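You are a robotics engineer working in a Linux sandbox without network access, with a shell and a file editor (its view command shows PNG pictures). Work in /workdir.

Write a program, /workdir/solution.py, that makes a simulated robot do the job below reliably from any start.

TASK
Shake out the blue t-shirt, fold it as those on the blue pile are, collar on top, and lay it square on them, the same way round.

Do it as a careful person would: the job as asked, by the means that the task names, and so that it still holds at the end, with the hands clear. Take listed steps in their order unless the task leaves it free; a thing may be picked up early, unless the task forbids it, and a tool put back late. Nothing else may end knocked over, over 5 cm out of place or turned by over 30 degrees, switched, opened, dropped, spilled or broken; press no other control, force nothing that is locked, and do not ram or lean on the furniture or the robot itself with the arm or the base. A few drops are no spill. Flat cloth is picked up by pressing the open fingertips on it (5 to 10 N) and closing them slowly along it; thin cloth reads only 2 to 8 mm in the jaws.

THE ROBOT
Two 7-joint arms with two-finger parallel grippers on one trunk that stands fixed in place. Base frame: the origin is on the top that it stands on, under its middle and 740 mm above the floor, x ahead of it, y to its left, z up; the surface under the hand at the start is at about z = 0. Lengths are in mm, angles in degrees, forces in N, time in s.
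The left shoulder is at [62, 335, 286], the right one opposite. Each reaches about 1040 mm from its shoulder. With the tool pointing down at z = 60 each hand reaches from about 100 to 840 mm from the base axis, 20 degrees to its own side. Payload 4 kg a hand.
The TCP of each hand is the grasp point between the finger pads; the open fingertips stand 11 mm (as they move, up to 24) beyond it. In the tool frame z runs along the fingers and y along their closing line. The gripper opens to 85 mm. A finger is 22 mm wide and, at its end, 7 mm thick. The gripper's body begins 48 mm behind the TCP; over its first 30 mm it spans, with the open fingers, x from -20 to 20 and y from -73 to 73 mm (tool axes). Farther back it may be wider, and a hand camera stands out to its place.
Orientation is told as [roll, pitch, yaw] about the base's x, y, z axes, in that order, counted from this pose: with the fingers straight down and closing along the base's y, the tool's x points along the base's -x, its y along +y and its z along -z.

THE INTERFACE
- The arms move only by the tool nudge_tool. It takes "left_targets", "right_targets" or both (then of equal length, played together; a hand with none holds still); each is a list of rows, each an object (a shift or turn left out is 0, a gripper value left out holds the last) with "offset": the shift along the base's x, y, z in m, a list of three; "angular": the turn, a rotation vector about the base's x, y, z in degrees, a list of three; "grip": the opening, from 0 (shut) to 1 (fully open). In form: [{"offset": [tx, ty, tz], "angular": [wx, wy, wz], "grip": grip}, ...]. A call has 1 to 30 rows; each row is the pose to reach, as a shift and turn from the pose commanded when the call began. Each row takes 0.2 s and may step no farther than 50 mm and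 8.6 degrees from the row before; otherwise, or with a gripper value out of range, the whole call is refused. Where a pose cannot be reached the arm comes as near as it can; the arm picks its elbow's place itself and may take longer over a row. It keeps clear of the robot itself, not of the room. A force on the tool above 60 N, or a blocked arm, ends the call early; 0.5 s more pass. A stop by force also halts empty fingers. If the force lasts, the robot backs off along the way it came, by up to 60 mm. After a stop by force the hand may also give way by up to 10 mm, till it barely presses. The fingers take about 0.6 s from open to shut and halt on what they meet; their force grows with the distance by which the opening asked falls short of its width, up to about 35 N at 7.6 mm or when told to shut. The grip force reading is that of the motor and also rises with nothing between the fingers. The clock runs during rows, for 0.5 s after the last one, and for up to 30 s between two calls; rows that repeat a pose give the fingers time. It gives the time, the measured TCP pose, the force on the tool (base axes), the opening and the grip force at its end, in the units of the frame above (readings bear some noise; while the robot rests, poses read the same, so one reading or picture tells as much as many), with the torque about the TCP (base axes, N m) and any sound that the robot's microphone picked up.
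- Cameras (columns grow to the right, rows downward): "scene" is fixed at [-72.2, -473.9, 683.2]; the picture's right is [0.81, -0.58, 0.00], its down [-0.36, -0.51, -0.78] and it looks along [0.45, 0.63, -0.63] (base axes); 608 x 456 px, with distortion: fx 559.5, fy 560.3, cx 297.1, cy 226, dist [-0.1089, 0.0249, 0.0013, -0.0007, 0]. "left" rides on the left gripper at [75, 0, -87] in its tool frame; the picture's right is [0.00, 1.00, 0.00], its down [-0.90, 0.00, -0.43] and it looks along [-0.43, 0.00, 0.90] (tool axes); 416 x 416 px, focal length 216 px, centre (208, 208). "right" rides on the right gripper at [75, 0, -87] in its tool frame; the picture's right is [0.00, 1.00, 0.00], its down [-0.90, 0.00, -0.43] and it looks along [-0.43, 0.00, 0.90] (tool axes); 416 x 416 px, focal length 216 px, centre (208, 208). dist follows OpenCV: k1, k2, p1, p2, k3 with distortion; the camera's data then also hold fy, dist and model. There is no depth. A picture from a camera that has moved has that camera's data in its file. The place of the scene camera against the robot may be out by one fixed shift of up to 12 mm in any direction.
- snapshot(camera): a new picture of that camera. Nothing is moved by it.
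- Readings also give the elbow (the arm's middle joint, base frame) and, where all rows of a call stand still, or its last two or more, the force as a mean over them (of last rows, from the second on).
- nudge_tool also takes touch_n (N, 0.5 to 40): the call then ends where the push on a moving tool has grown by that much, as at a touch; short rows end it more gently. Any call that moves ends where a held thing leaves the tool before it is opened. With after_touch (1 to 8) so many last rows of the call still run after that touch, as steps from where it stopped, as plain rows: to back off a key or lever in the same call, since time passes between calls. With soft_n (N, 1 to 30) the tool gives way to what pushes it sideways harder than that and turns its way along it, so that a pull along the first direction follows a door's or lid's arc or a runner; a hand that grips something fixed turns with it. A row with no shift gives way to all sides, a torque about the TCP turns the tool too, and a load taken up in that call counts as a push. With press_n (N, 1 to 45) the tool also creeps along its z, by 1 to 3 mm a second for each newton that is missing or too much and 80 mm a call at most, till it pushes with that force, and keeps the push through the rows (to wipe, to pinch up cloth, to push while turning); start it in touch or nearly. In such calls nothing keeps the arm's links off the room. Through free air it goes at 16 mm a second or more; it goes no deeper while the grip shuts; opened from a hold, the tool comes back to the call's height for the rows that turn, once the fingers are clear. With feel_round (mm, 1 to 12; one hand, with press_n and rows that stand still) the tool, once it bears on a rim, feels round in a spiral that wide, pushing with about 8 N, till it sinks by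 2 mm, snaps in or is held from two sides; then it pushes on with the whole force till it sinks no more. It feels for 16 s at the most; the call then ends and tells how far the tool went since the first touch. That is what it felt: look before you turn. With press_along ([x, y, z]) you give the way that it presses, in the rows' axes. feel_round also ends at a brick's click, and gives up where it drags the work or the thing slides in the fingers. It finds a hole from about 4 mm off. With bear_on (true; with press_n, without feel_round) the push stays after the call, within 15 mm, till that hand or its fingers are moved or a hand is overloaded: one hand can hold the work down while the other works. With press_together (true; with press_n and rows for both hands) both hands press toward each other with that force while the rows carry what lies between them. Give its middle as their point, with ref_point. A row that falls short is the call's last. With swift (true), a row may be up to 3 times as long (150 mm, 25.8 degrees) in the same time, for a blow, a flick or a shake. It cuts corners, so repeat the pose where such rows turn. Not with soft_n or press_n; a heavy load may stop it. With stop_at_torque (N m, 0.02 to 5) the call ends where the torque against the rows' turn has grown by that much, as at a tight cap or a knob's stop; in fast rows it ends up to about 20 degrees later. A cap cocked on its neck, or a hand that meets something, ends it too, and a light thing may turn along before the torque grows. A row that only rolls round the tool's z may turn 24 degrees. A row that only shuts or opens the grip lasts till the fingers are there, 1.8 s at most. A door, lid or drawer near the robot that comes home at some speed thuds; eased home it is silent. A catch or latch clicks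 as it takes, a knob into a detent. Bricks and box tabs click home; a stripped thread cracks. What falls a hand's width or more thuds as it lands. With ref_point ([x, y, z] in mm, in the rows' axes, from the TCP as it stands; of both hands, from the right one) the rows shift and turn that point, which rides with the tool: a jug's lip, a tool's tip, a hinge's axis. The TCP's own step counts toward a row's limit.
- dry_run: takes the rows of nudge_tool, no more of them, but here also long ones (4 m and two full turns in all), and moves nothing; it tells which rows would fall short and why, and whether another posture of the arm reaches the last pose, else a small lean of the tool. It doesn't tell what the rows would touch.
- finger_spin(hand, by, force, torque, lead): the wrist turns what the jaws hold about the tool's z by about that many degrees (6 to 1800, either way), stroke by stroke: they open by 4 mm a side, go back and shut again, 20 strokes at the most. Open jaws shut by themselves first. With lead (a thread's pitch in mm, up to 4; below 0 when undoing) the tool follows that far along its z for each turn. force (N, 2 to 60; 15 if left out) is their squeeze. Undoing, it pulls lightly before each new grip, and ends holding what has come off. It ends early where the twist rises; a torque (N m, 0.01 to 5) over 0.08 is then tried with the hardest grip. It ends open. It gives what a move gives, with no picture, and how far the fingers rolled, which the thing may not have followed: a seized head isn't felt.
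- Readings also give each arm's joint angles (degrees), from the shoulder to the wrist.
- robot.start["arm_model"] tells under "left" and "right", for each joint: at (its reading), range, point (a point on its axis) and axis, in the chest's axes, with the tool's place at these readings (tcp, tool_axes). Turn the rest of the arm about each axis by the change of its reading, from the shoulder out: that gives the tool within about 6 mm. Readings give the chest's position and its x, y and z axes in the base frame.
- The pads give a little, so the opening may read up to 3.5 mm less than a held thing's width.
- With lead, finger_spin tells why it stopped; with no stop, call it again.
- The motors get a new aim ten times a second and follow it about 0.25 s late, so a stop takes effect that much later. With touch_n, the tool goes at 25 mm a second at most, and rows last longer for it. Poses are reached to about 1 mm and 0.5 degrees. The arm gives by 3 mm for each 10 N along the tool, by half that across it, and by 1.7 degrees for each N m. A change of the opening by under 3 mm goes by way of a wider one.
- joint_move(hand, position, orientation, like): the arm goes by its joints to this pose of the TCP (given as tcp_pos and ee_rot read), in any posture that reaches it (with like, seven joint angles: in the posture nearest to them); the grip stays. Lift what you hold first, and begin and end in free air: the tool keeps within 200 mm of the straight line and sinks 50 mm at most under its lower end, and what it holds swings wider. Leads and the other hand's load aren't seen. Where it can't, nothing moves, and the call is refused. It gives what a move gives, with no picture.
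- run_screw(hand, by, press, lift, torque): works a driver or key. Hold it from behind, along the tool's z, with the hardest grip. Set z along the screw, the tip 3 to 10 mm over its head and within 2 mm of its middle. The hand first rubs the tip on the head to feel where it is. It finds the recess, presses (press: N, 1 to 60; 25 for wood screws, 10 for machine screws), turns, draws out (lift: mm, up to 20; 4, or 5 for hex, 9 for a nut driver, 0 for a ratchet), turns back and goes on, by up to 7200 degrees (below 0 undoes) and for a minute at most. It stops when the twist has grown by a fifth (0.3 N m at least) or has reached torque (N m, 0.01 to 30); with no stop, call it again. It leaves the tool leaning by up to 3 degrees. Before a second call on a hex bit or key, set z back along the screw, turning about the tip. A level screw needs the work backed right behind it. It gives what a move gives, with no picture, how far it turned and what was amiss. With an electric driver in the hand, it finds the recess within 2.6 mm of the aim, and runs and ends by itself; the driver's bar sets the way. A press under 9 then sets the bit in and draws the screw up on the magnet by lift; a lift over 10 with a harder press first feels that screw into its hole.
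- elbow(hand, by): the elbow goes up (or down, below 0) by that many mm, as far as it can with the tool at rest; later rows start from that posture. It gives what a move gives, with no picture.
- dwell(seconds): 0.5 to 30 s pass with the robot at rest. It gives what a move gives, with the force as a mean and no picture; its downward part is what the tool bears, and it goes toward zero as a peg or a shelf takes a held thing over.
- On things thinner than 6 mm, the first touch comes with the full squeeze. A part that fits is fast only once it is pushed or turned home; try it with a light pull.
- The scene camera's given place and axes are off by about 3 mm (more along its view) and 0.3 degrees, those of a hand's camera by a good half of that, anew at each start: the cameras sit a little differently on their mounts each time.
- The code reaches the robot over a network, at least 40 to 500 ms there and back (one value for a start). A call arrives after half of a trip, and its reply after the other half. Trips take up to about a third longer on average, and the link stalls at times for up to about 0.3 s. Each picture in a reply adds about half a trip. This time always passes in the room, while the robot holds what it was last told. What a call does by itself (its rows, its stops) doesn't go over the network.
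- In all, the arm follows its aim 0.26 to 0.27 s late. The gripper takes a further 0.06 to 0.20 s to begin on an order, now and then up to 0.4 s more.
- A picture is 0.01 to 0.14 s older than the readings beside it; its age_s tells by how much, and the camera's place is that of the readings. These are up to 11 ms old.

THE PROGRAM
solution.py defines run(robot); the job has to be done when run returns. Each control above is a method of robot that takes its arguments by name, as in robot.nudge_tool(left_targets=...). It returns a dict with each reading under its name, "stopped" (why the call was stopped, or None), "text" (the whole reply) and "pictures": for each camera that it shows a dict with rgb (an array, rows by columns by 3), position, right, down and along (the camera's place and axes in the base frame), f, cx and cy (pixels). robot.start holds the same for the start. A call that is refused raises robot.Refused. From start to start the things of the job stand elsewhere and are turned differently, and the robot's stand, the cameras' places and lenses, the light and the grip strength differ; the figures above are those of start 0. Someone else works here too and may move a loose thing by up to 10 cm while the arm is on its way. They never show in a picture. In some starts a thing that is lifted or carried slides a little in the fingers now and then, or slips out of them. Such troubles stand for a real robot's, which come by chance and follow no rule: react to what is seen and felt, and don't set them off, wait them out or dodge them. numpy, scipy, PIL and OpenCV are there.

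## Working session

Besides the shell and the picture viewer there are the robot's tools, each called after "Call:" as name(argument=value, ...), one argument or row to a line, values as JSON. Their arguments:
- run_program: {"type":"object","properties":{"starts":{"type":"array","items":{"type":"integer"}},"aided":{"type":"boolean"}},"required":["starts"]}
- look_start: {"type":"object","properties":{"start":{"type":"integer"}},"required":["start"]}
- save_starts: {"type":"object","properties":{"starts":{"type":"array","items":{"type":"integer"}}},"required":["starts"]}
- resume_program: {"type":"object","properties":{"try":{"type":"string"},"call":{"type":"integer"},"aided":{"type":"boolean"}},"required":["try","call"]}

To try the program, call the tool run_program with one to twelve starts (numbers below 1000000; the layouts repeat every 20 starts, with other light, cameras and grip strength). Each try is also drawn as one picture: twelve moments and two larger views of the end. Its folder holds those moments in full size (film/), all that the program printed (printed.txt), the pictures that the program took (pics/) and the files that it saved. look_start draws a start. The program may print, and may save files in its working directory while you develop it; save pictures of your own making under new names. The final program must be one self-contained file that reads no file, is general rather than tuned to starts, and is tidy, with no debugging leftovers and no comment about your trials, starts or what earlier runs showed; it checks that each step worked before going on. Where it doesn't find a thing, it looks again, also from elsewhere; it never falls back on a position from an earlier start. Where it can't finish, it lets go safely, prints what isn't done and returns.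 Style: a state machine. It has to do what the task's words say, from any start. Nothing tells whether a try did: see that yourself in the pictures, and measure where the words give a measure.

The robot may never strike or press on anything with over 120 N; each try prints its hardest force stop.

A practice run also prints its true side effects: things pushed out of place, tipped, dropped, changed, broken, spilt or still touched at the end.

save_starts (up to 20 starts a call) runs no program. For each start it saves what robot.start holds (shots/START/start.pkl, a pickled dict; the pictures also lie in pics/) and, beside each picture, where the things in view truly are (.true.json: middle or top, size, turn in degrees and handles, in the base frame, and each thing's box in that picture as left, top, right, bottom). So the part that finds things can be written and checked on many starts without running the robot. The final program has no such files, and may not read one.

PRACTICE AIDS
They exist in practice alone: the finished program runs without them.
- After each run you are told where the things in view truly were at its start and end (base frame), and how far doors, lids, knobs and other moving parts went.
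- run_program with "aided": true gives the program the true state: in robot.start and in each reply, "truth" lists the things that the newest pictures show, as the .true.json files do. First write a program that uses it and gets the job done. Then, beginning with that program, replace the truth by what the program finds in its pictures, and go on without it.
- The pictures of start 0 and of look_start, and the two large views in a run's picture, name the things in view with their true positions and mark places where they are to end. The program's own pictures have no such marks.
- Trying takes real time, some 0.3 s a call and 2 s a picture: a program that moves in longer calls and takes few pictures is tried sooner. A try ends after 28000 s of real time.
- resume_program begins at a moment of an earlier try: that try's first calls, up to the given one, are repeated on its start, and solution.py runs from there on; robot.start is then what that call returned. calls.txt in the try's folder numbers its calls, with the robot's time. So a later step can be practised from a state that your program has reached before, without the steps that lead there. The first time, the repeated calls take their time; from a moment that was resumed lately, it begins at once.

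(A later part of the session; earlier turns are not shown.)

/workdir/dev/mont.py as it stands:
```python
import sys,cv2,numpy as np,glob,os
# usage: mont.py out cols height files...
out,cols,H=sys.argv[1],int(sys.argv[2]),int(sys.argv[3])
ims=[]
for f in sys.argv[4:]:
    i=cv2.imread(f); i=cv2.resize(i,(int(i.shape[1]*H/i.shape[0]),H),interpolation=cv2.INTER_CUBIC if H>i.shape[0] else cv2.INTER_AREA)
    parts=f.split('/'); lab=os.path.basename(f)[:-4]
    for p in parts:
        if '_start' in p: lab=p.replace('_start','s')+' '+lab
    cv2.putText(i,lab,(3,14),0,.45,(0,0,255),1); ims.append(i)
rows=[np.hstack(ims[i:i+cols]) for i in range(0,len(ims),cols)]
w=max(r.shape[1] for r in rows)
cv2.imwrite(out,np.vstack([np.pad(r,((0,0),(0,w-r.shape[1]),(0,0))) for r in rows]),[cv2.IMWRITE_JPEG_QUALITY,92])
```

View /workdir/pics/a.jpg

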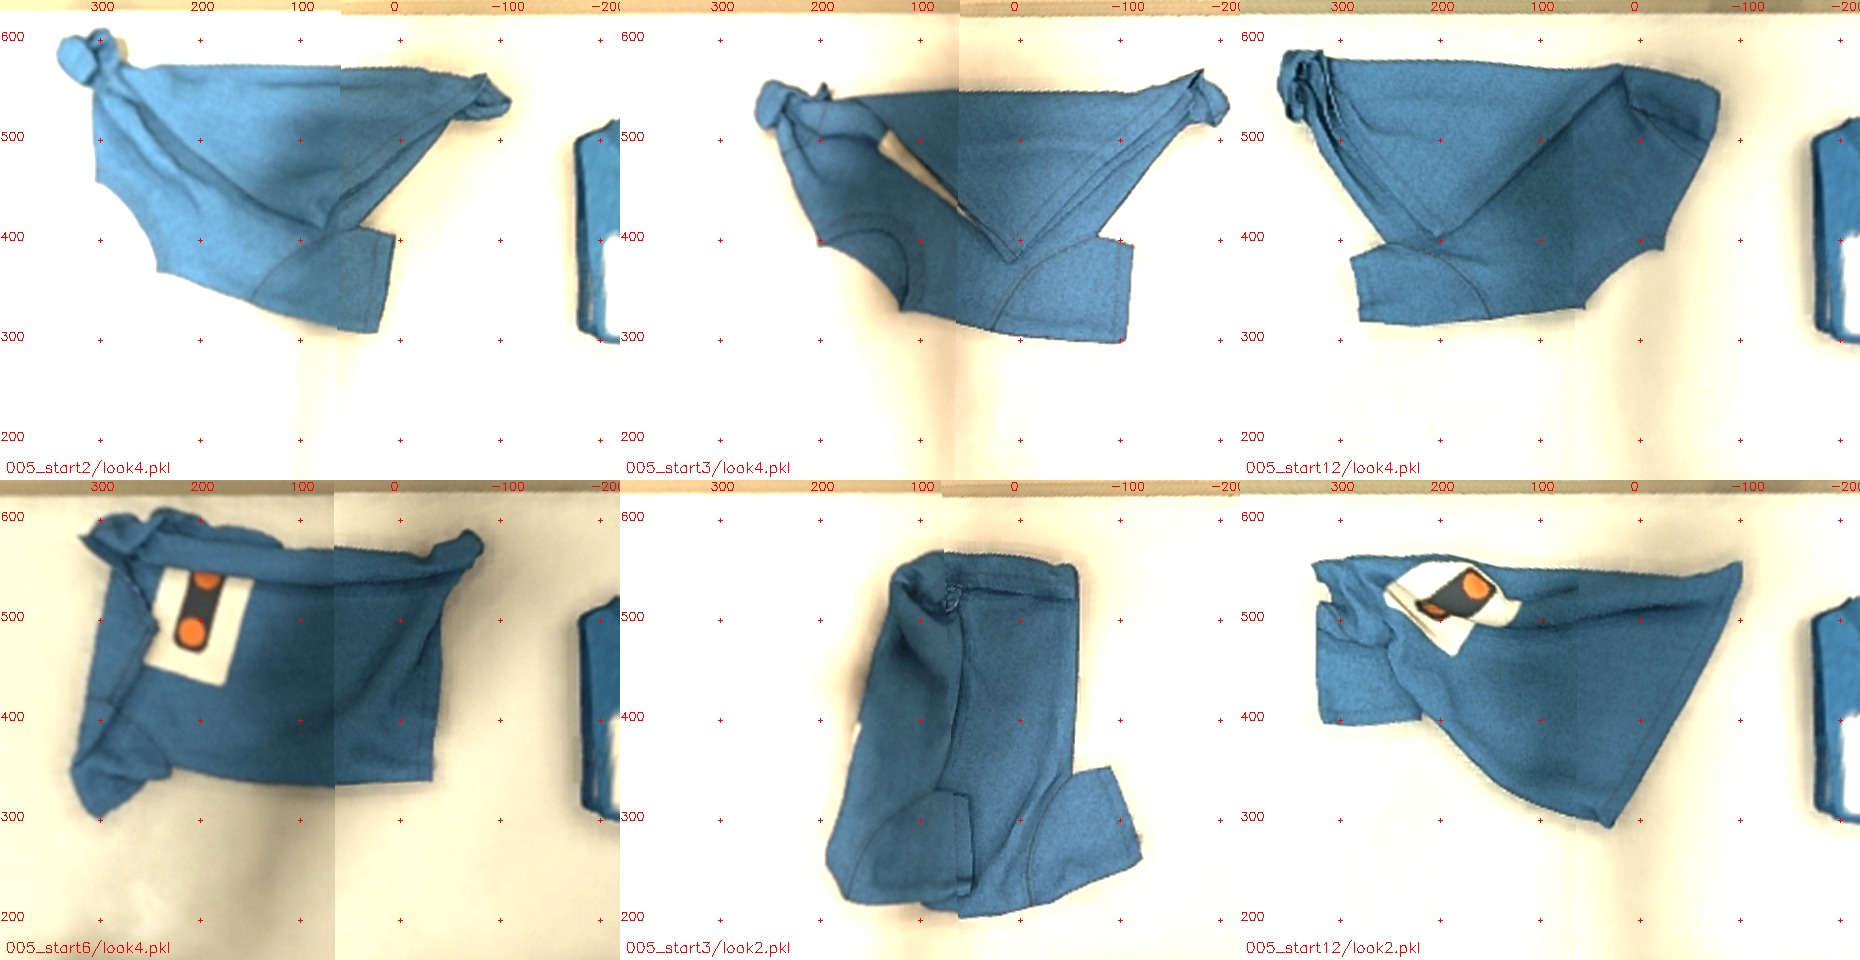

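```bash
cd /workdir; python3 dev/zoom.py pics/a.jpg 005/0/3 005/0/4 005/13/3 005/13/4 005/2/1 005/2/2 005/5/3 005/5/4 005/7/4 res=1 y0=440 y1=-200 x1=220 gain=0; python3 dev/mont.py pics/b.jpg 4 360 $(for s in 0 13 5 3 12 2 ; do ls runs/005_start$s/pics/*scene.png | tail -2; done)
```

```text
(no output)
```

View /workdir/pics/a.jpg

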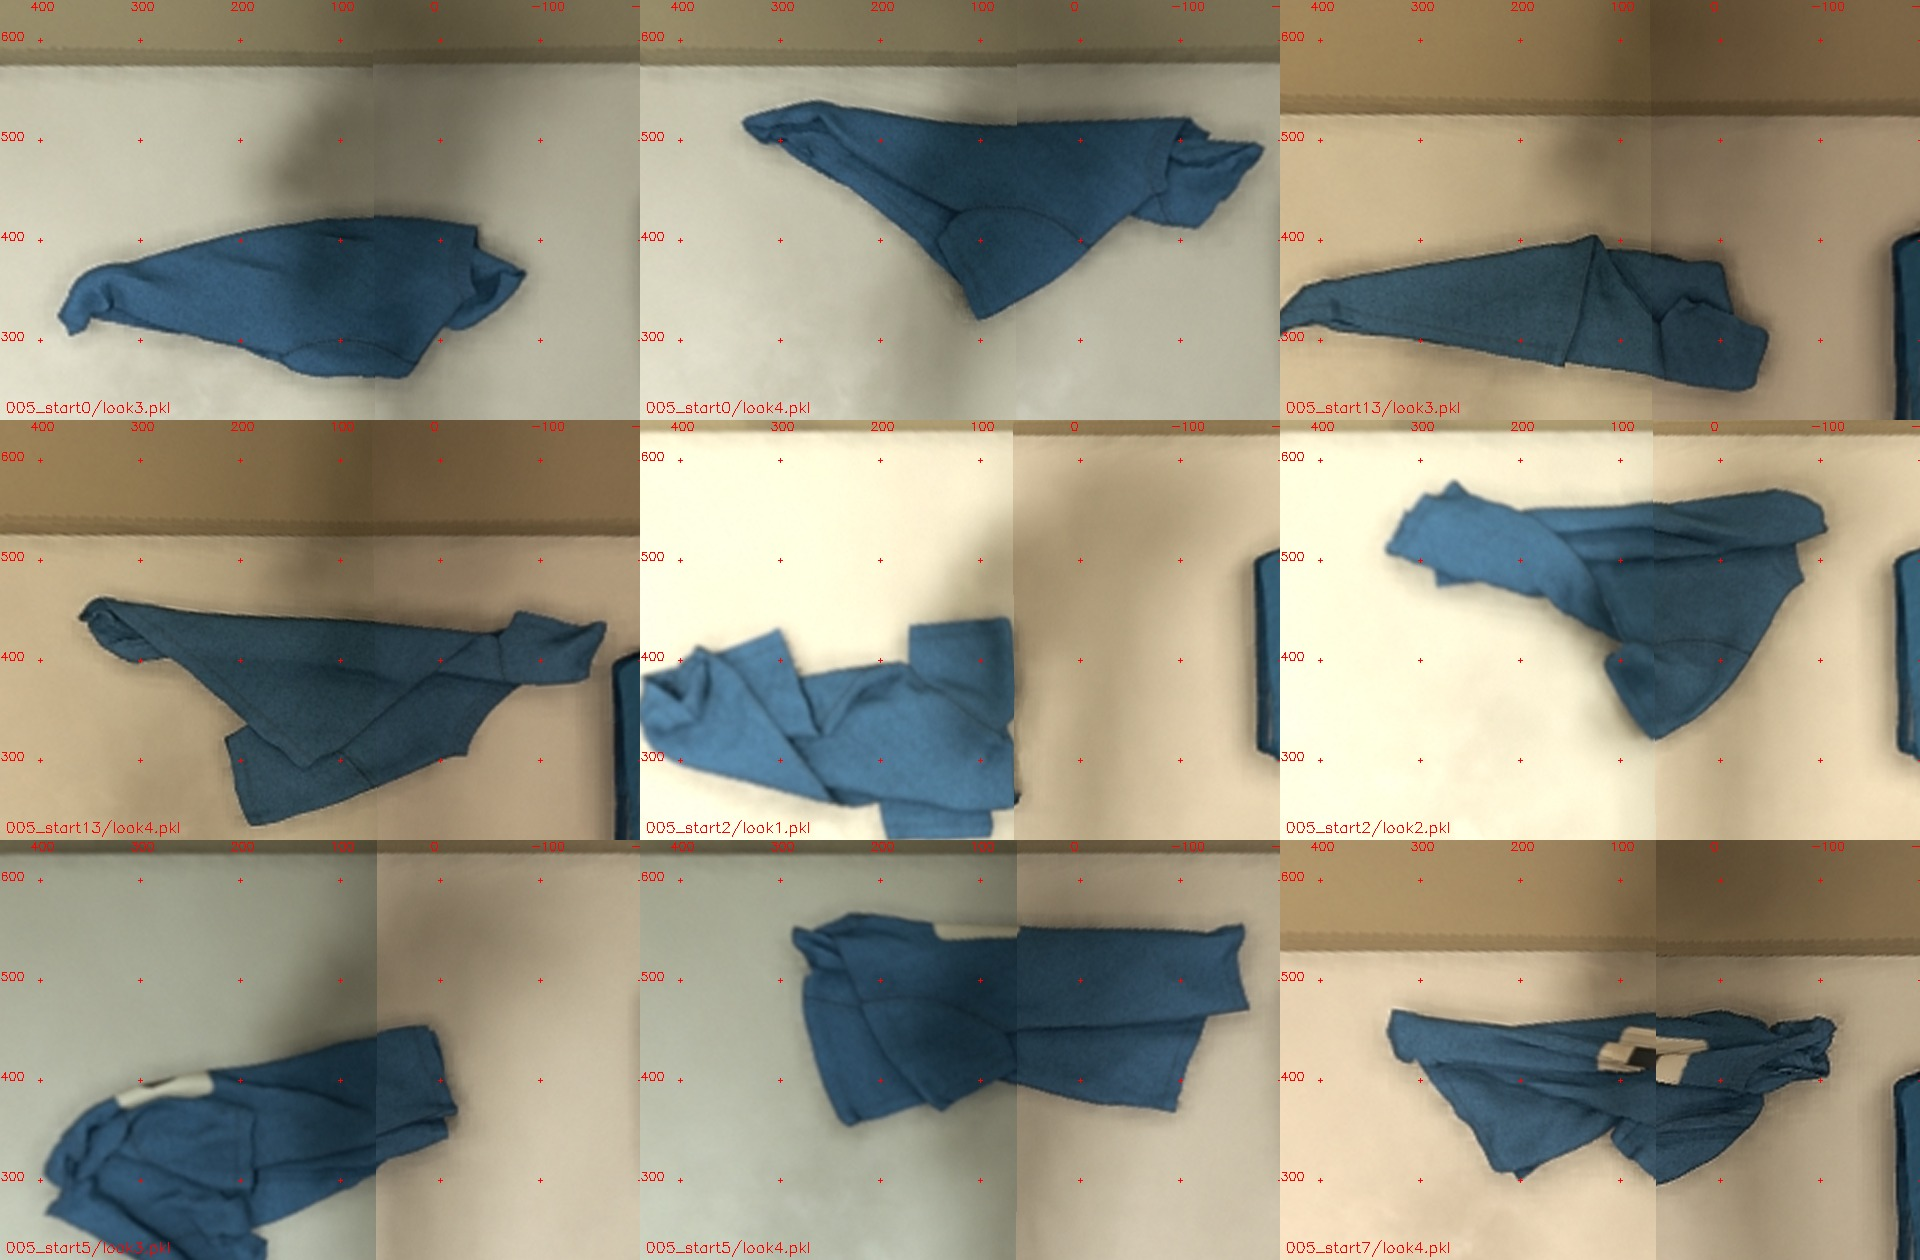

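View /workdir/pics/b.jpg

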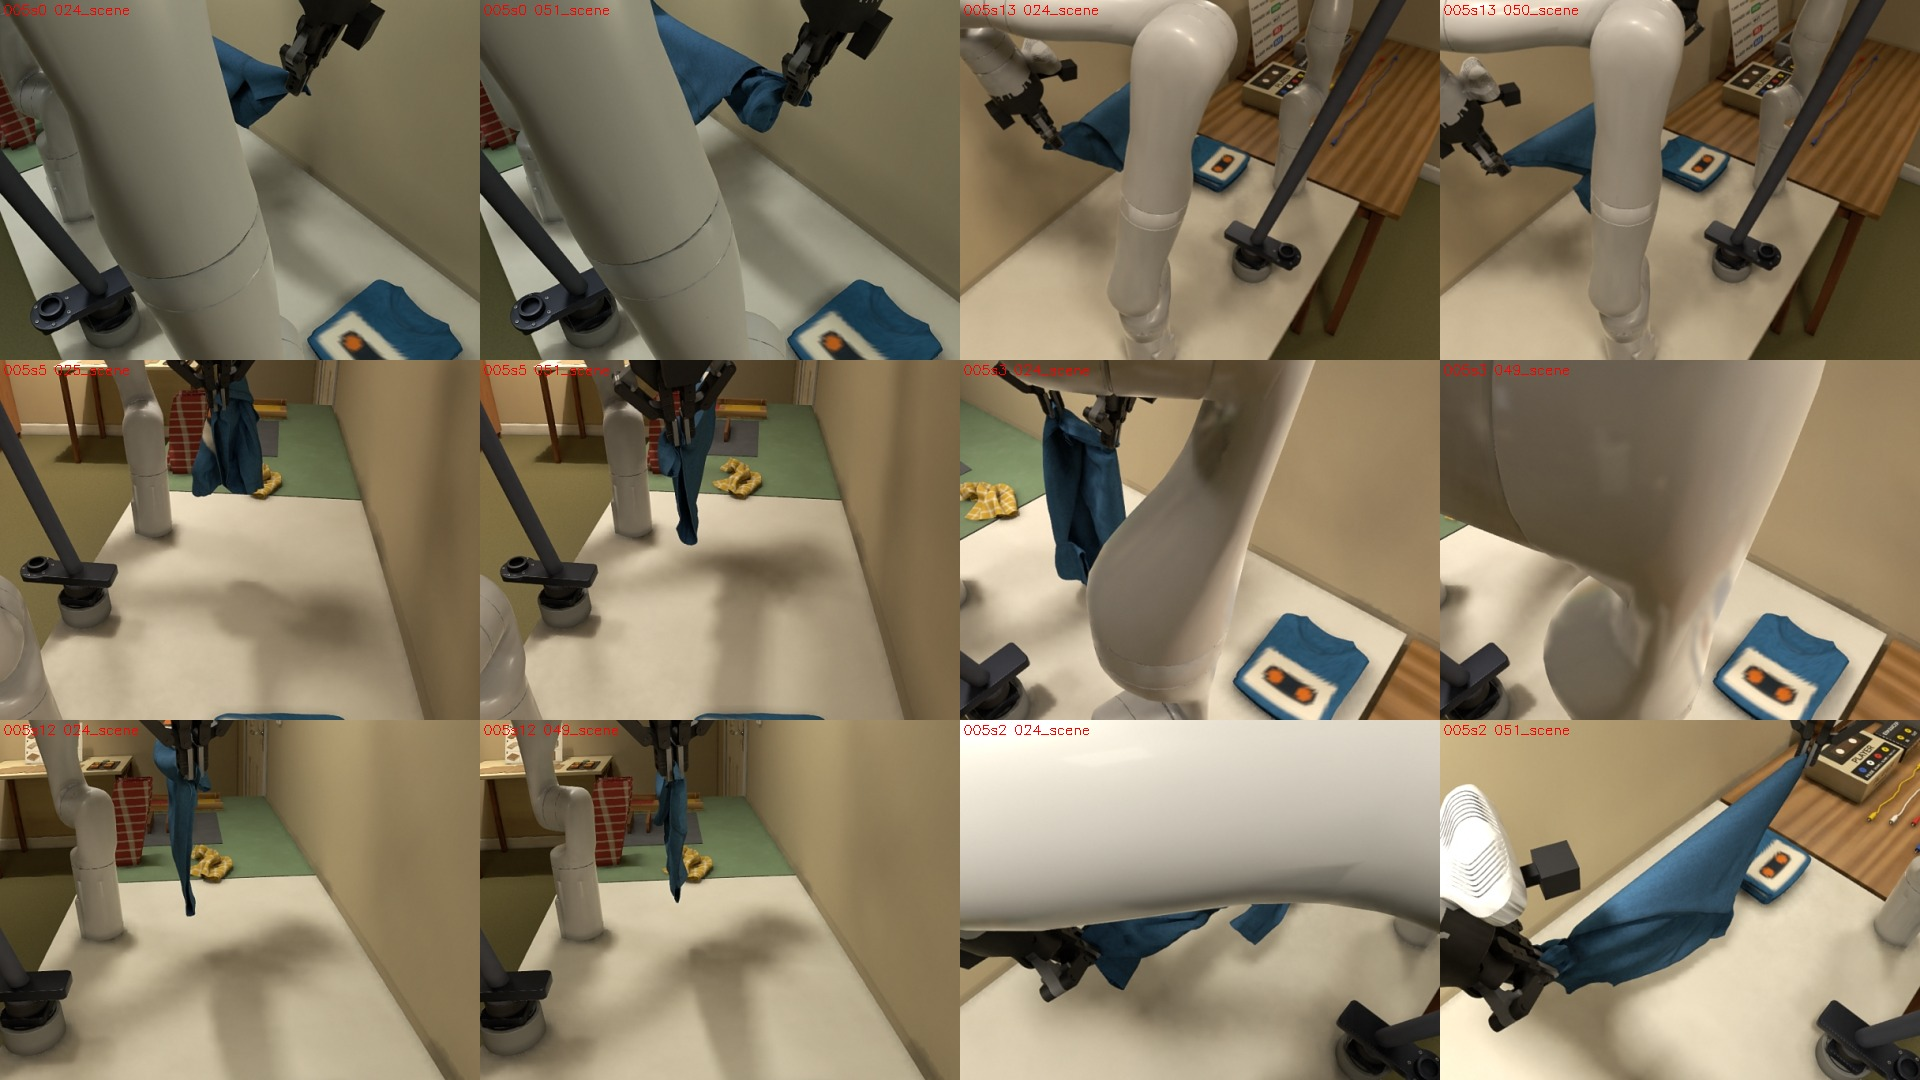

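```bash
cd /workdir && ls && ls dev runs && cat dev/lib.py
```

```text
dev
mk.sh
pics
runs
shots
solution.py
start0
dev:
e1.py
e2.py
e3.py
geo.py
grid.py
kin.py
lib.py
mont.py
zoom.py

runs:
002_start1
003_start18
004_start17
004_start18
004_start5
005_start0
005_start1
005_start12
005_start13
005_start2
005_start3
005_start4
005_start5
005_start6
005_start7
005_start8
005_start9
import time, os, pickle
import numpy as np, cv2
from scipy.spatial.transform import Rotation as Rot
cv2.setNumThreads(1)
HANDS = ('left', 'right')
SIDE = {'left': 1, 'right': -1}
HOME = np.diag([-1.0, 1.0, -1.0])
def note(*a):
    with open('log.txt','a') as fh: print(*a,file=fh)
def other(h): return 'right' if h=='left' else 'left'
def unit(v):
    v=np.asarray(v,float); return v/(np.linalg.norm(v)+1e-9)
def perp(v): return np.array([-v[1],v[0]])
def rot(roll=0, pitch=0, yaw=0):
    return Rot.from_euler('xyz', [roll, pitch, yaw], degrees=True)
def lean(h,tilt,yaw=90):
    return rot(-SIDE[h]*tilt)*rot(0,0,SIDE[h]*yaw)
HAND_BALLS=np.array([[0,22,0,16],[0,-22,0,16],[0,36,-45,28],[0,-36,-45,28],[0,28,-85,36],[0,-28,-85,36],[0,0,-130,44],[82,0,-95,26],[-48,0,-135,24],[52,22,-185,26],[52,-22,-185,26],[0,0,-180,46],[0,0,-240,48],[0,0,-310,58]],float)
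POLE=np.array([[0,0,z,22] for z in range(120,900,40)]+[[x,0,85,32] for x in (-40,0,46)]+[[0,0,30,46]],float)
def arm_balls(h,p,q):
    """spheres that cover the arm with its elbow up, and how far it is inside its reach"""
    R=q.as_matrix()@HOME; hand=np.c_[p+HAND_BALLS[:,:3]@R.T,HAND_BALLS[:,3]]
    s=np.array([60,SIDE[h]*332,286.]); w=hand[-1,:3]; d=np.linalg.norm(w-s); a=(w-s)/d
    k=np.clip((421**2-314**2+d*d)/(2*d),-421,421)
    e=s+a*k+unit([-a[0]*a[2],-a[1]*a[2],1-a[2]**2])*np.sqrt(421**2-k*k)
    bend=np.degrees(np.arccos(np.clip(unit(w-e)@R[:,2],-1,1)))
    arm=[[*(w+(e-w)*t),52] for t in (.25,.5,.75)]+[[*e,64]]+[[*(e+(s-e)*t),58] for t in (.2,.4,.6,.8,1)]+[[s[0],s[1],z,50] for z in (200,120,40)]
    return hand,np.array(arm),min(d-258,712-d,(112-bend)*3)
def gap(a,b): return (np.linalg.norm(a[:,None,:3]-b[None,:,:3],axis=2)-a[:,None,3]-b[None,:,3]).min()
def room(h,p,q,wall):
    hand,arm,reach=arm_balls(h,p,q); both=np.vstack([hand,arm])
    return min(reach+10,wall-(both[:,0]+both[:,3]).max(),gap(both,POLE),gap(hand,arm[-5:]),(hand[2:,2]-hand[2:,3]).min()),both
class Bot:
    def __init__(s, robot):
        s.r = robot; s.last = robot.start; s.n = 0; s.wall=525
        s.sync()
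    def sync(s):
        s.p = {h: np.array(s.last[h+'_tcp_pos'], float) for h in HANDS}
        s.q = {h: rot(*s.last[h+'_ee_rot']) for h in HANDS}
    def log(s, tag):
        l = s.last; now=time.time(); dt=now-getattr(s,'w',now); s.w=now; s.n+=1
        f=lambda v:' '.join(f'{a:.0f}' for a in v)
        o=f"{s.n} [{tag}] t={l['t']} w={dt:.0f}"
        for h in HANDS:
            o+=f" | {h[0].upper()} {f(l[h+'_tcp_pos'])} r {f(l[h+'_ee_rot'])} F {f(l[h+'_force'])} o={l[h+'_opening']} q {f(l[h+'_joint angles'])}"
        extra=[x for x in l['text'].split('\n') if not x.startswith(('t:','left_','right_','chest','stopped')) and 'joints allow' not in x]
        note(o+(' STOP '+l['stopped'][:90] if l['stopped'] else '')+''.join('\n   !! '+x for x in extra))
    def rows(s, tag='rows', **kw):
        a = {}; ends = {}
        for h in HANDS:
            path = kw.pop(h, None)
            if path is None: continue
            rows = []
            for p,q,g in path:
                r = {'offset': ((np.array(p)-s.p[h])/1000).tolist(), 'angular': (q*s.q[h].inv()).as_rotvec(degrees=True).tolist()}
                if g is not None: r['grip'] = float(g)
                rows.append(r)
            a[h+'_targets'] = rows; ends[h] = path[-1]
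        s.last = s.r.nudge_tool(**a, **kw)
        for h in ends:
            s.p[h]=np.array(s.last[h+'_tcp_pos'],float); s.q[h]=rot(*s.last[h+'_ee_rot'])
            if not s.last['stopped'] and 'press_n' not in kw and np.linalg.norm(s.p[h]-ends[h][0])<6 and np.linalg.norm(s.last[h+'_force'])>3:
                s.p[h]=np.array(ends[h][0],float)
        s.log(tag)
        return s.last
    def plan(s,W,step=45):
        W = {h: (w if isinstance(w, list) else [w]) for h,w in W.items()}
        cur = {h: (s.p[h], s.q[h]) for h in W}
        out = {h: [] for h in W}
        for i in range(max(len(w) for w in W.values())):
            nxt = {}
            for h in W:
                w = (tuple(W[h][i]) if i<len(W[h]) else (None,))+(None,None)
                nxt[h] = (cur[h][0] if w[0] is None else np.array(w[0],float), cur[h][1] if w[1] is None else w[1], w[2])
            n = max(1, int(np.ceil(max(max(np.linalg.norm(nxt[h][0]-cur[h][0])/step, np.degrees((nxt[h][1]*cur[h][1].inv()).magnitude())/8.3) for h in W))))
            for h in W:
                d = (nxt[h][1]*cur[h][1].inv()).as_rotvec()
                for k in range(1,n+1):
                    out[h].append((cur[h][0]+(nxt[h][0]-cur[h][0])*k/n, Rot.from_rotvec(d*k/n)*cur[h][1], nxt[h][2]))
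                cur[h] = nxt[h][:2]
        return out
    def go(s, tag='go', step=45, **kw):
        out=s.plan({h: kw.pop(h) for h in HANDS if h in kw},step)
        N = len(next(iter(out.values())))
        for i in range(0,N,30):
            r = s.rows(tag, **{h: o[i:i+30] for h,o in out.items()}, **kw)
            if r['stopped']: break
        return r
    def snap(s, cam):
        r = s.r.snapshot(camera=cam); s.n+=1
        return r['pictures'][cam]
    def holds(s,h): return 1.2<s.last[h+'_opening']<40
RES=2.0; X0,Y0=680,720; NX,NY=400,640
GX,GY=np.meshgrid(X0-RES*np.arange(NX),Y0-RES*np.arange(NY),indexing='ij')
def project(c,P):
    d=np.asarray(P,float)-c['position']; z=np.maximum(d@c['along'],1e-3)
    return np.stack([c['cx']+c['f']*(d@c['right'])/z-.5,c['cy']+c['f']*(d@c['down'])/z-.5],-1).astype(np.float32)
def blue(rgb):
    f=cv2.GaussianBlur(rgb.astype(np.float32),(0,0),.7); r,g,b=f[...,0],f[...,1],f[...,2]
    return (b-r)/(b+r+12)
FREE=np.zeros((416,416),np.uint8); cv2.fillPoly(FREE,[np.array([[1,1],[414,1],[414,280],[345,255],[320,228],[272,228],[272,335],[143,335],[143,228],[95,228],[70,255],[1,280]])],1)
def mosaic(cams,z=6):
    best=np.full(GX.shape,np.inf); out=np.zeros(GX.shape+(3,),np.uint8)
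    for c in cams:
        uv=project(c,np.stack([GX,GY,np.full(GX.shape,z)],-1))
        im=cv2.remap(c['rgb'],uv[...,0],uv[...,1],cv2.INTER_LINEAR)
        ok=cv2.remap(FREE,uv[...,0],uv[...,1],cv2.INTER_NEAREST)>0
        d=np.where(ok,np.hypot(GX-c['position'][0],GY-c['position'][1]),np.inf)
        out[d<best]=im[d<best]; best=np.minimum(best,d)
    return out,np.isfinite(best)
def toxy(rc): rc=np.asarray(rc,float); return np.stack([X0-RES*rc[...,1],Y0-RES*rc[...,0]],-1)
def topx(p): return int(round((Y0-p[1])/RES)),int(round((X0-p[0])/RES))
def shirt_mask(im,ok,ymin=-165):
    m=((blue(im)>.2)&ok&(GY>ymin)).astype(np.uint8)
    m=cv2.morphologyEx(m,cv2.MORPH_OPEN,np.ones((3,3)))
    j=cv2.morphologyEx(m,cv2.MORPH_CLOSE,np.ones((3,3)))
    cs,_=cv2.findContours(j,cv2.RETR_EXTERNAL,cv2.CHAIN_APPROX_NONE)
    c=max(cs,key=cv2.contourArea); m[:]=0; cv2.drawContours(m,[c],0,1,-1)
    return m,toxy(c[:,0])
def corners(pts,m,span=12,most=125):
    a=np.roll(pts,span,0)-pts; b=np.roll(pts,-span,0)-pts
    a/=np.linalg.norm(a,axis=1,keepdims=True)+1e-9; b/=np.linalg.norm(b,axis=1,keepdims=True)+1e-9
    ang=np.degrees(np.arccos(np.clip((a*b).sum(1),-1,1))); out=[]
    hull=cv2.convexHull(pts.astype(np.float32))
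    for i in np.argsort(ang):
        if ang[i]>most: break
        d=unit(a[i]+b[i])
        if m[topx(pts[i]+8*d)[::-1]] and cv2.pointPolygonTest(hull,tuple(pts[i]),True)<10 and all(np.linalg.norm(pts[i]-o[0])>25 for o in out): out.append((pts[i],d,ang[i]))
    return out
def stances(h,xy,closing,wall,play=45,z=28):
    """hand orientations for a pinch at xy, best first"""
    base=np.degrees(np.arctan2(closing[1],closing[0]))-90; out=[]
    for dy in np.arange(-play,play+1,15):
        for flip in (-360,-180,0,180):
            yaw=base+dy+flip
            if not -45<=SIDE[h]*yaw<=150: continue
            for tilt in (0,10,-10,20,-20,30,40):
                q=rot(0,tilt,yaw); p=np.array([*xy,z]); r,balls=room(h,p,q,wall)
                if r>5: out.append((abs(dy)/30+abs(tilt)/15+abs(SIDE[h]*yaw-45)/150+max(0,25-r)/10,q,balls))
    return sorted(out,key=lambda o:o[0])
def choose(spots,wall,play=45):
    """spots: hand -> (xy, closing); gives cost and hand -> orientation"""
    S={h:stances(h,*spots[h],wall,play) for h in spots}
    if not all(S.values()): return np.inf,None
    if len(S)==1:
        (h,s),=S.items(); return s[0][0],{h:s[0][1]}
    best=(np.inf,None)
    for a in S['left'][:30]:
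        for b in S['right'][:30]:
            if a[0]+b[0]>=best[0]: break
            g=gap(a[2],b[2]); c=a[0]+b[0]+max(0,50-g)/15
            if g>12 and c<best[0]: best=(c,{'left':a[1],'right':b[1]})
    return best
PARK={h:([300,SIDE[h]*470,380],lean(h,0,45),1) for h in HANDS}
def pinch(b,xy,Q,width=.6,z=0,press=6):
    W={h:[([*xy[h],z+130],Q[h],width),([*xy[h],z+32],Q[h],width)] if h in Q else [PARK[h]] for h in HANDS}
    if b.go('over',**W)['stopped']: return False
    b.rows('pinch',**{h:[(b.p[h],b.q[h],g) for g in np.r_[width,width,np.linspace(width,0,6)]] for h in Q},press_n=press,press_along=[0,0,-1])
    return all(b.holds(h) for h in Q)
def shake(b,hands,amp,n=3):
    P={}
    for h in hands:
        p,q=b.p[h],b.q[h]; a=np.array(amp,float)
        P[h]=[(p+a*k,q,None) for k in [1,0]*n+[0]]
    return b.rows('shake',**P,swift=True)
def save(name,im,marks=()):
    im=im[:,:,::-1].copy()
    for i,p in enumerate(marks): cv2.circle(im,topx(p),4,(0,0,255),1); cv2.putText(im,str(i),topx(p),0,.5,(0,255,255),1)
    cv2.imwrite(name+'.png',im)
def look(b):
    W={}
    for h,y in (('left',250),('right',-120)):
        p=b.p[h]; W[h]=[(None,None,1),(None,None,1),([p[0],p[1],max(p[2],150)],None,1),([290,y,450],lean(h,0),1)]
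    b.go('look',**W)
    cams=[b.snap(h) for h in HANDS]
    b.k=getattr(b,'k',-1)+1
    pickle.dump((cams,getattr(b,'line',None)),open(f'look{b.k}.pkl','wb'))
    return mosaic(cams)
```

```bash
cd /workdir && cat dev/e3.py && cat mk.sh && cat dev/kin.py && cat dev/zoom.py dev/grid.py dev/mont.py
```

```text
def one(b,c):
    p,d,_=c; xy=p+20*d
    cost,Q=choose({'left':(xy,perp(d))},b.wall); h='left'
    c2,Q2=choose({'right':(xy,perp(d))},b.wall)
    if c2+1<cost: Q=Q2; h='right'
    if Q is None: note('no stance'); return
    if not pinch(b,{h:xy},Q): note('missed'); return
    y0,y1=(b.y0+40,b.y0+540) if h=='left' else (b.y0+480,b.y0+30)
    b.go('lift',**{h:[([max(b.p[h][0],180),b.p[h][1],220],None),([320,y0,570],lean(h,45,45))]})
    shake(b,[h],[0,0,-90],2)
    b.go('drag',**{h:[([320,y0,500],lean(h,35,45)),([320,y1,45],lean(h,0,45))]})
    b.line=None
def two(b,c1,c2):
    best=(np.inf,)
    for a,c in ((c1,c2),(c2,c1)):
        S={'left':(a[0]+20*a[1],perp(a[1])),'right':(c[0]+20*c[1],perp(c[1]))}
        if S['left'][0][1]<S['right'][0][1]-60: continue
        cost,Q=choose(S,b.wall)
        if cost<best[0]: best=(cost,Q,S)
    if len(best)==1: note('no stance'); return
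    _,Q,S=best
    if not pinch(b,{h:S[h][0] for h in S},Q): note('missed'); return
    d=np.linalg.norm(b.p['left']-b.p['right']); yc=b.y0+265
    b.go('lift',**{h:[([*b.p[h][:2],160],None),([280,yc+SIDE[h]*d/2,450],lean(h,20,70))] for h in HANDS})
    b.go('stretch',**{h:([280,yc+SIDE[h]*270,450],None) for h in HANDS},touch_n=2.5,step=15)
    d=np.linalg.norm(b.p['left']-b.p['right'])-15; note('taut',d+15)
    b.go('ease',**{h:([280,yc+SIDE[h]*d/2,450],None) for h in HANDS})
    shake(b,HANDS,[0,0,-80],2)
    b.snap('scene')
    b.go('lay',**{h:[([170,yc+SIDE[h]*d/2,400],lean(h,10,70)),([b.wall-130,yc+SIDE[h]*d/2,110],lean(h,0,45)),([b.wall-90,yc+SIDE[h]*d/2,40],lean(h,0,45))] for h in HANDS})
    b.line=[b.p[h][:2].copy() for h in HANDS]
def far_pair(C):
    return max(((a,c) for a in C for c in C),key=lambda p:np.linalg.norm(p[0][0]-p[1][0])-.3*(p[0][2]+p[1][2]))
def run(robot):
    b = Bot(robot); k=int(os.getcwd().split('start')[-1])
    import json
    pile=[t['centre'] for c in ('scene','right') for t in json.load(open(f'/workdir/shots/{k%20}/pics/000_{c}.true.json'))['things'] if t['name'].startswith('folded') and t['centre'][2]>20][0]
    b.wall=pile[0]+215; b.y0=pile[1]+110
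    def see():
        im,ok=look(b); m,pts=shirt_mask(im,ok,b.y0); C=corners(pts,m); save(f'o{b.k}',im,[c[0] for c in C]); return C,pts
    C,pts=see(); c0=pts.mean(0)
    ang={0:-110,1:160,2:-170,3:25,4:25,5:25,6:-30,7:25,8:120,9:-30,12:25,13:-110}[k]
    want=np.array([np.cos(np.radians(ang)),np.sin(np.radians(ang))])
    one(b,max(C,key=lambda c:unit(c[0]-c0)@want))
    C,pts=see()
    if k in (3,4,5):
        C.sort(key=lambda c:c[0][1]); two(b,C[0],[c for c in C if np.linalg.norm(c[0]-C[0][0])>100][0])
    else: two(b,*far_pair(C))
    C,pts=see()
    one(b,min(C,key=lambda c:c[0][0]+c[2]*.5))
    C,pts=see()
    two(b,*far_pair(C))
    see()
#!/bin/bash
cd /workdir; cat dev/lib.py dev/$1.py > solution.py; date
import pickle,numpy as np
from scipy.spatial.transform import Rotation as Rot
M=pickle.load(open('/workdir/shots/0/start.pkl','rb'))['arm_model']
HOME=np.diag([-1.,1,-1]); CH=np.array([0,0,285.8])
def rot(r=0,p=0,y=0): return Rot.from_euler('xyz',[r,p,y],degrees=True)
def rod(a,t):
    K=np.array([[0,-a[2],a[1]],[a[2],0,-a[0]],[-a[1],a[0],0]]); return np.eye(3)+np.sin(t)*K+(1-np.cos(t))*K@K
def fk(h,q):
    m=M[h]; R=np.eye(3); t=np.zeros(3); P=[];A=[]
    for i in range(7):
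        p=R@m['point'][i]+t; a=R@m['axis'][i]; a/=np.linalg.norm(a); P.append(p+CH);A.append(a)
        D=rod(a,np.radians(q[i]-m['at'][i])); R=D@R; t=D@(t-p)+p
    return R@m['tcp']+t+CH, R@np.array(m['tool_axes']).T, np.array(P),np.array(A)
def ik(h,p,r,q0=None,it=80,pref=0.03):
    m=M[h]; q=np.array(m['at'] if q0 is None else q0,float); lo,hi=np.array(m['range']).T
    Rt=r.as_matrix()@HOME
    for _ in range(it):
        x,R,P,A=fk(h,q)
        e=np.r_[(p-x)/300,Rot.from_matrix(Rt@R.T).as_rotvec()]
        J=np.vstack([np.cross(A,x-P).T/300,A.T])
        n=np.linalg.norm(e); e=e*min(1,.3/max(n,1e-9))
        w=np.ones(7)
        for k in range(3):
            Jw=J*w; Ji=Jw.T@np.linalg.inv(Jw@Jw.T+1e-4*np.eye(6))
            u=(q-(lo+hi)/2)/((hi-lo)/2)
            g=-pref*u**7*w
            dq=np.degrees(w*(Ji@e+(np.eye(7)-Ji@Jw)@g))
            b=((q+dq>hi)|(q+dq<lo))&(w>0)
            if not b.any(): break
            w[b]=0
        q=np.clip(q+dq,lo,hi)
        if n<2e-3 and _>15: break
    return q,n,P
def pointing(z,cam):
    """rotation with tool z along z and camera side toward cam"""
    z=np.array(z,float); z/=np.linalg.norm(z); x=np.array(cam,float); x-=z*(x@z); x/=np.linalg.norm(x)
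    return Rot.from_matrix(np.c_[x,np.cross(z,x),z]@HOME)
def path(h,poses,q=None,n=6):
    q=np.array(M[h]['at'] if q is None else q); out=[]
    for p,r in poses:
        x,R,_,_=fk(h,q); r0=Rot.from_matrix(R@HOME); d=(r*r0.inv()).as_rotvec(); worst=0
        for k in range(1,n+1):
            q,e,P=ik(h,x+(np.array(p)-x)*k/n,Rot.from_rotvec(d*k/n)*r0,q,40); worst=max(worst,e)
        out.append((q,worst,P))
    return out
import sys,pickle,cv2,numpy as np
sys.path.insert(0,'dev')
from geo import proj
def zoom(f,x0=640,x1=160,y0=420,y1=-200,res=.8,z=5,gain=True):
    cams=pickle.load(open(f,'rb'))[0]
    X,Y=np.meshgrid(np.arange(x0,x1,-res),np.arange(y0,y1,-res),indexing='ij')
    c=cams[0]
    uv=proj(c,np.stack([X,Y,np.full(X.shape,z)],-1)).astype(np.float32)-.5
    ims=[];ds=[]
    for c in cams:
        uv=proj(c,np.stack([X,Y,np.full(X.shape,z)],-1)).astype(np.float32)-.5
        ims.append(cv2.remap(c['rgb'],uv[...,0],uv[...,1],cv2.INTER_CUBIC)); ds.append(np.hypot(X-c['position'][0],Y-c['position'][1])+1e4*((uv.min(-1)<0)|(uv.max(-1)>415)))
    k=np.argmin(ds,0); im=np.take_along_axis(np.array(ims),k[None,...,None],0)[0][:,:,::-1].copy()
    if gain: im=np.clip(im*1.6,0,255).astype(np.uint8)
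    for x in range(int(np.ceil(x1/100))*100,x0,100):
        r=int((x0-x)/res); cv2.putText(im,str(x),(0,r),0,.4,(0,0,255),1)
        for y in range(int(np.ceil(y1/100))*100,y0,100):
            q=int((y0-y)/res); cv2.drawMarker(im,(q,r),(0,0,255),cv2.MARKER_CROSS,5); cv2.putText(im,str(y),(q-10,10),0,.4,(0,0,255),1)
    cv2.putText(im,f[5:],(5,im.shape[0]-8),0,.5,(0,0,255),1)
    return im
if __name__=='__main__':
    a=sys.argv[2:]; kw={k:float(v) if k=='res' else int(v) for k,v in (s.split('=') for s in a if '=' in s)}
    ims=[]
    for s in a:
        if '=' in s: continue
        r,st,k=s.split('/'); ims.append(zoom(f'runs/{r}_start{st}/look{k}.pkl',**kw))
    n=max(1,int(1950/ims[0].shape[1]))
    rows=[np.hstack(ims[i:i+n]) for i in range(0,len(ims),n)]; w=rows[0].shape[1]
    cv2.imwrite(sys.argv[1],np.vstack([np.pad(r,((0,0),(0,w-r.shape[1]),(0,0))) for r in rows]),[cv2.IMWRITE_JPEG_QUALITY,92])
import sys,cv2,numpy as np,glob,os,re
# usage: grid.py out run scale pattern starts...
out,run,sc,pat=sys.argv[1],sys.argv[2],float(sys.argv[3]),sys.argv[4]
rows=[]
for s in sys.argv[5:]:
    fs=sorted(glob.glob(f'runs/{run}_start{s}/{pat}'),key=lambda f:int(re.findall(r'\d+',os.path.basename(f))[0]))
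    ims=[]
    for f in fs:
        i=cv2.imread(f)[15:345,100:520]; i=cv2.resize(i,None,fx=sc,fy=sc,interpolation=cv2.INTER_AREA if sc<1 else cv2.INTER_CUBIC)
        cv2.putText(i,f'{s} {os.path.basename(f)[:-4]}',(3,14),0,.5,(0,0,255),1); ims.append(i)
    n=int(1950/ims[0].shape[1])
    for k in range(0,len(ims),n): rows.append(np.hstack(ims[k:k+n]))
w=max(r.shape[1] for r in rows)
cv2.imwrite(out,np.vstack([np.pad(r,((0,0),(0,w-r.shape[1]),(0,0))) for r in rows]),[cv2.IMWRITE_JPEG_QUALITY,90])
import sys,cv2,numpy as np,glob,os
# usage: mont.py out cols height files...
out,cols,H=sys.argv[1],int(sys.argv[2]),int(sys.argv[3])
ims=[]
for f in sys.argv[4:]:
    i=cv2.imread(f); i=cv2.resize(i,(int(i.shape[1]*H/i.shape[0]),H),interpolation=cv2.INTER_CUBIC if H>i.shape[0] else cv2.INTER_AREA)
    parts=f.split('/'); lab=os.path.basename(f)[:-4]
    for p in parts:
        if '_start' in p: lab=p.replace('_start','s')+' '+lab
    cv2.putText(i,lab,(3,14),0,.45,(0,0,255),1); ims.append(i)
rows=[np.hstack(ims[i:i+cols]) for i in range(0,len(ims),cols)]
w=max(r.shape[1] for r in rows)
cv2.imwrite(out,np.vstack([np.pad(r,((0,0),(0,w-r.shape[1]),(0,0))) for r in rows]),[cv2.IMWRITE_JPEG_QUALITY,92])
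```

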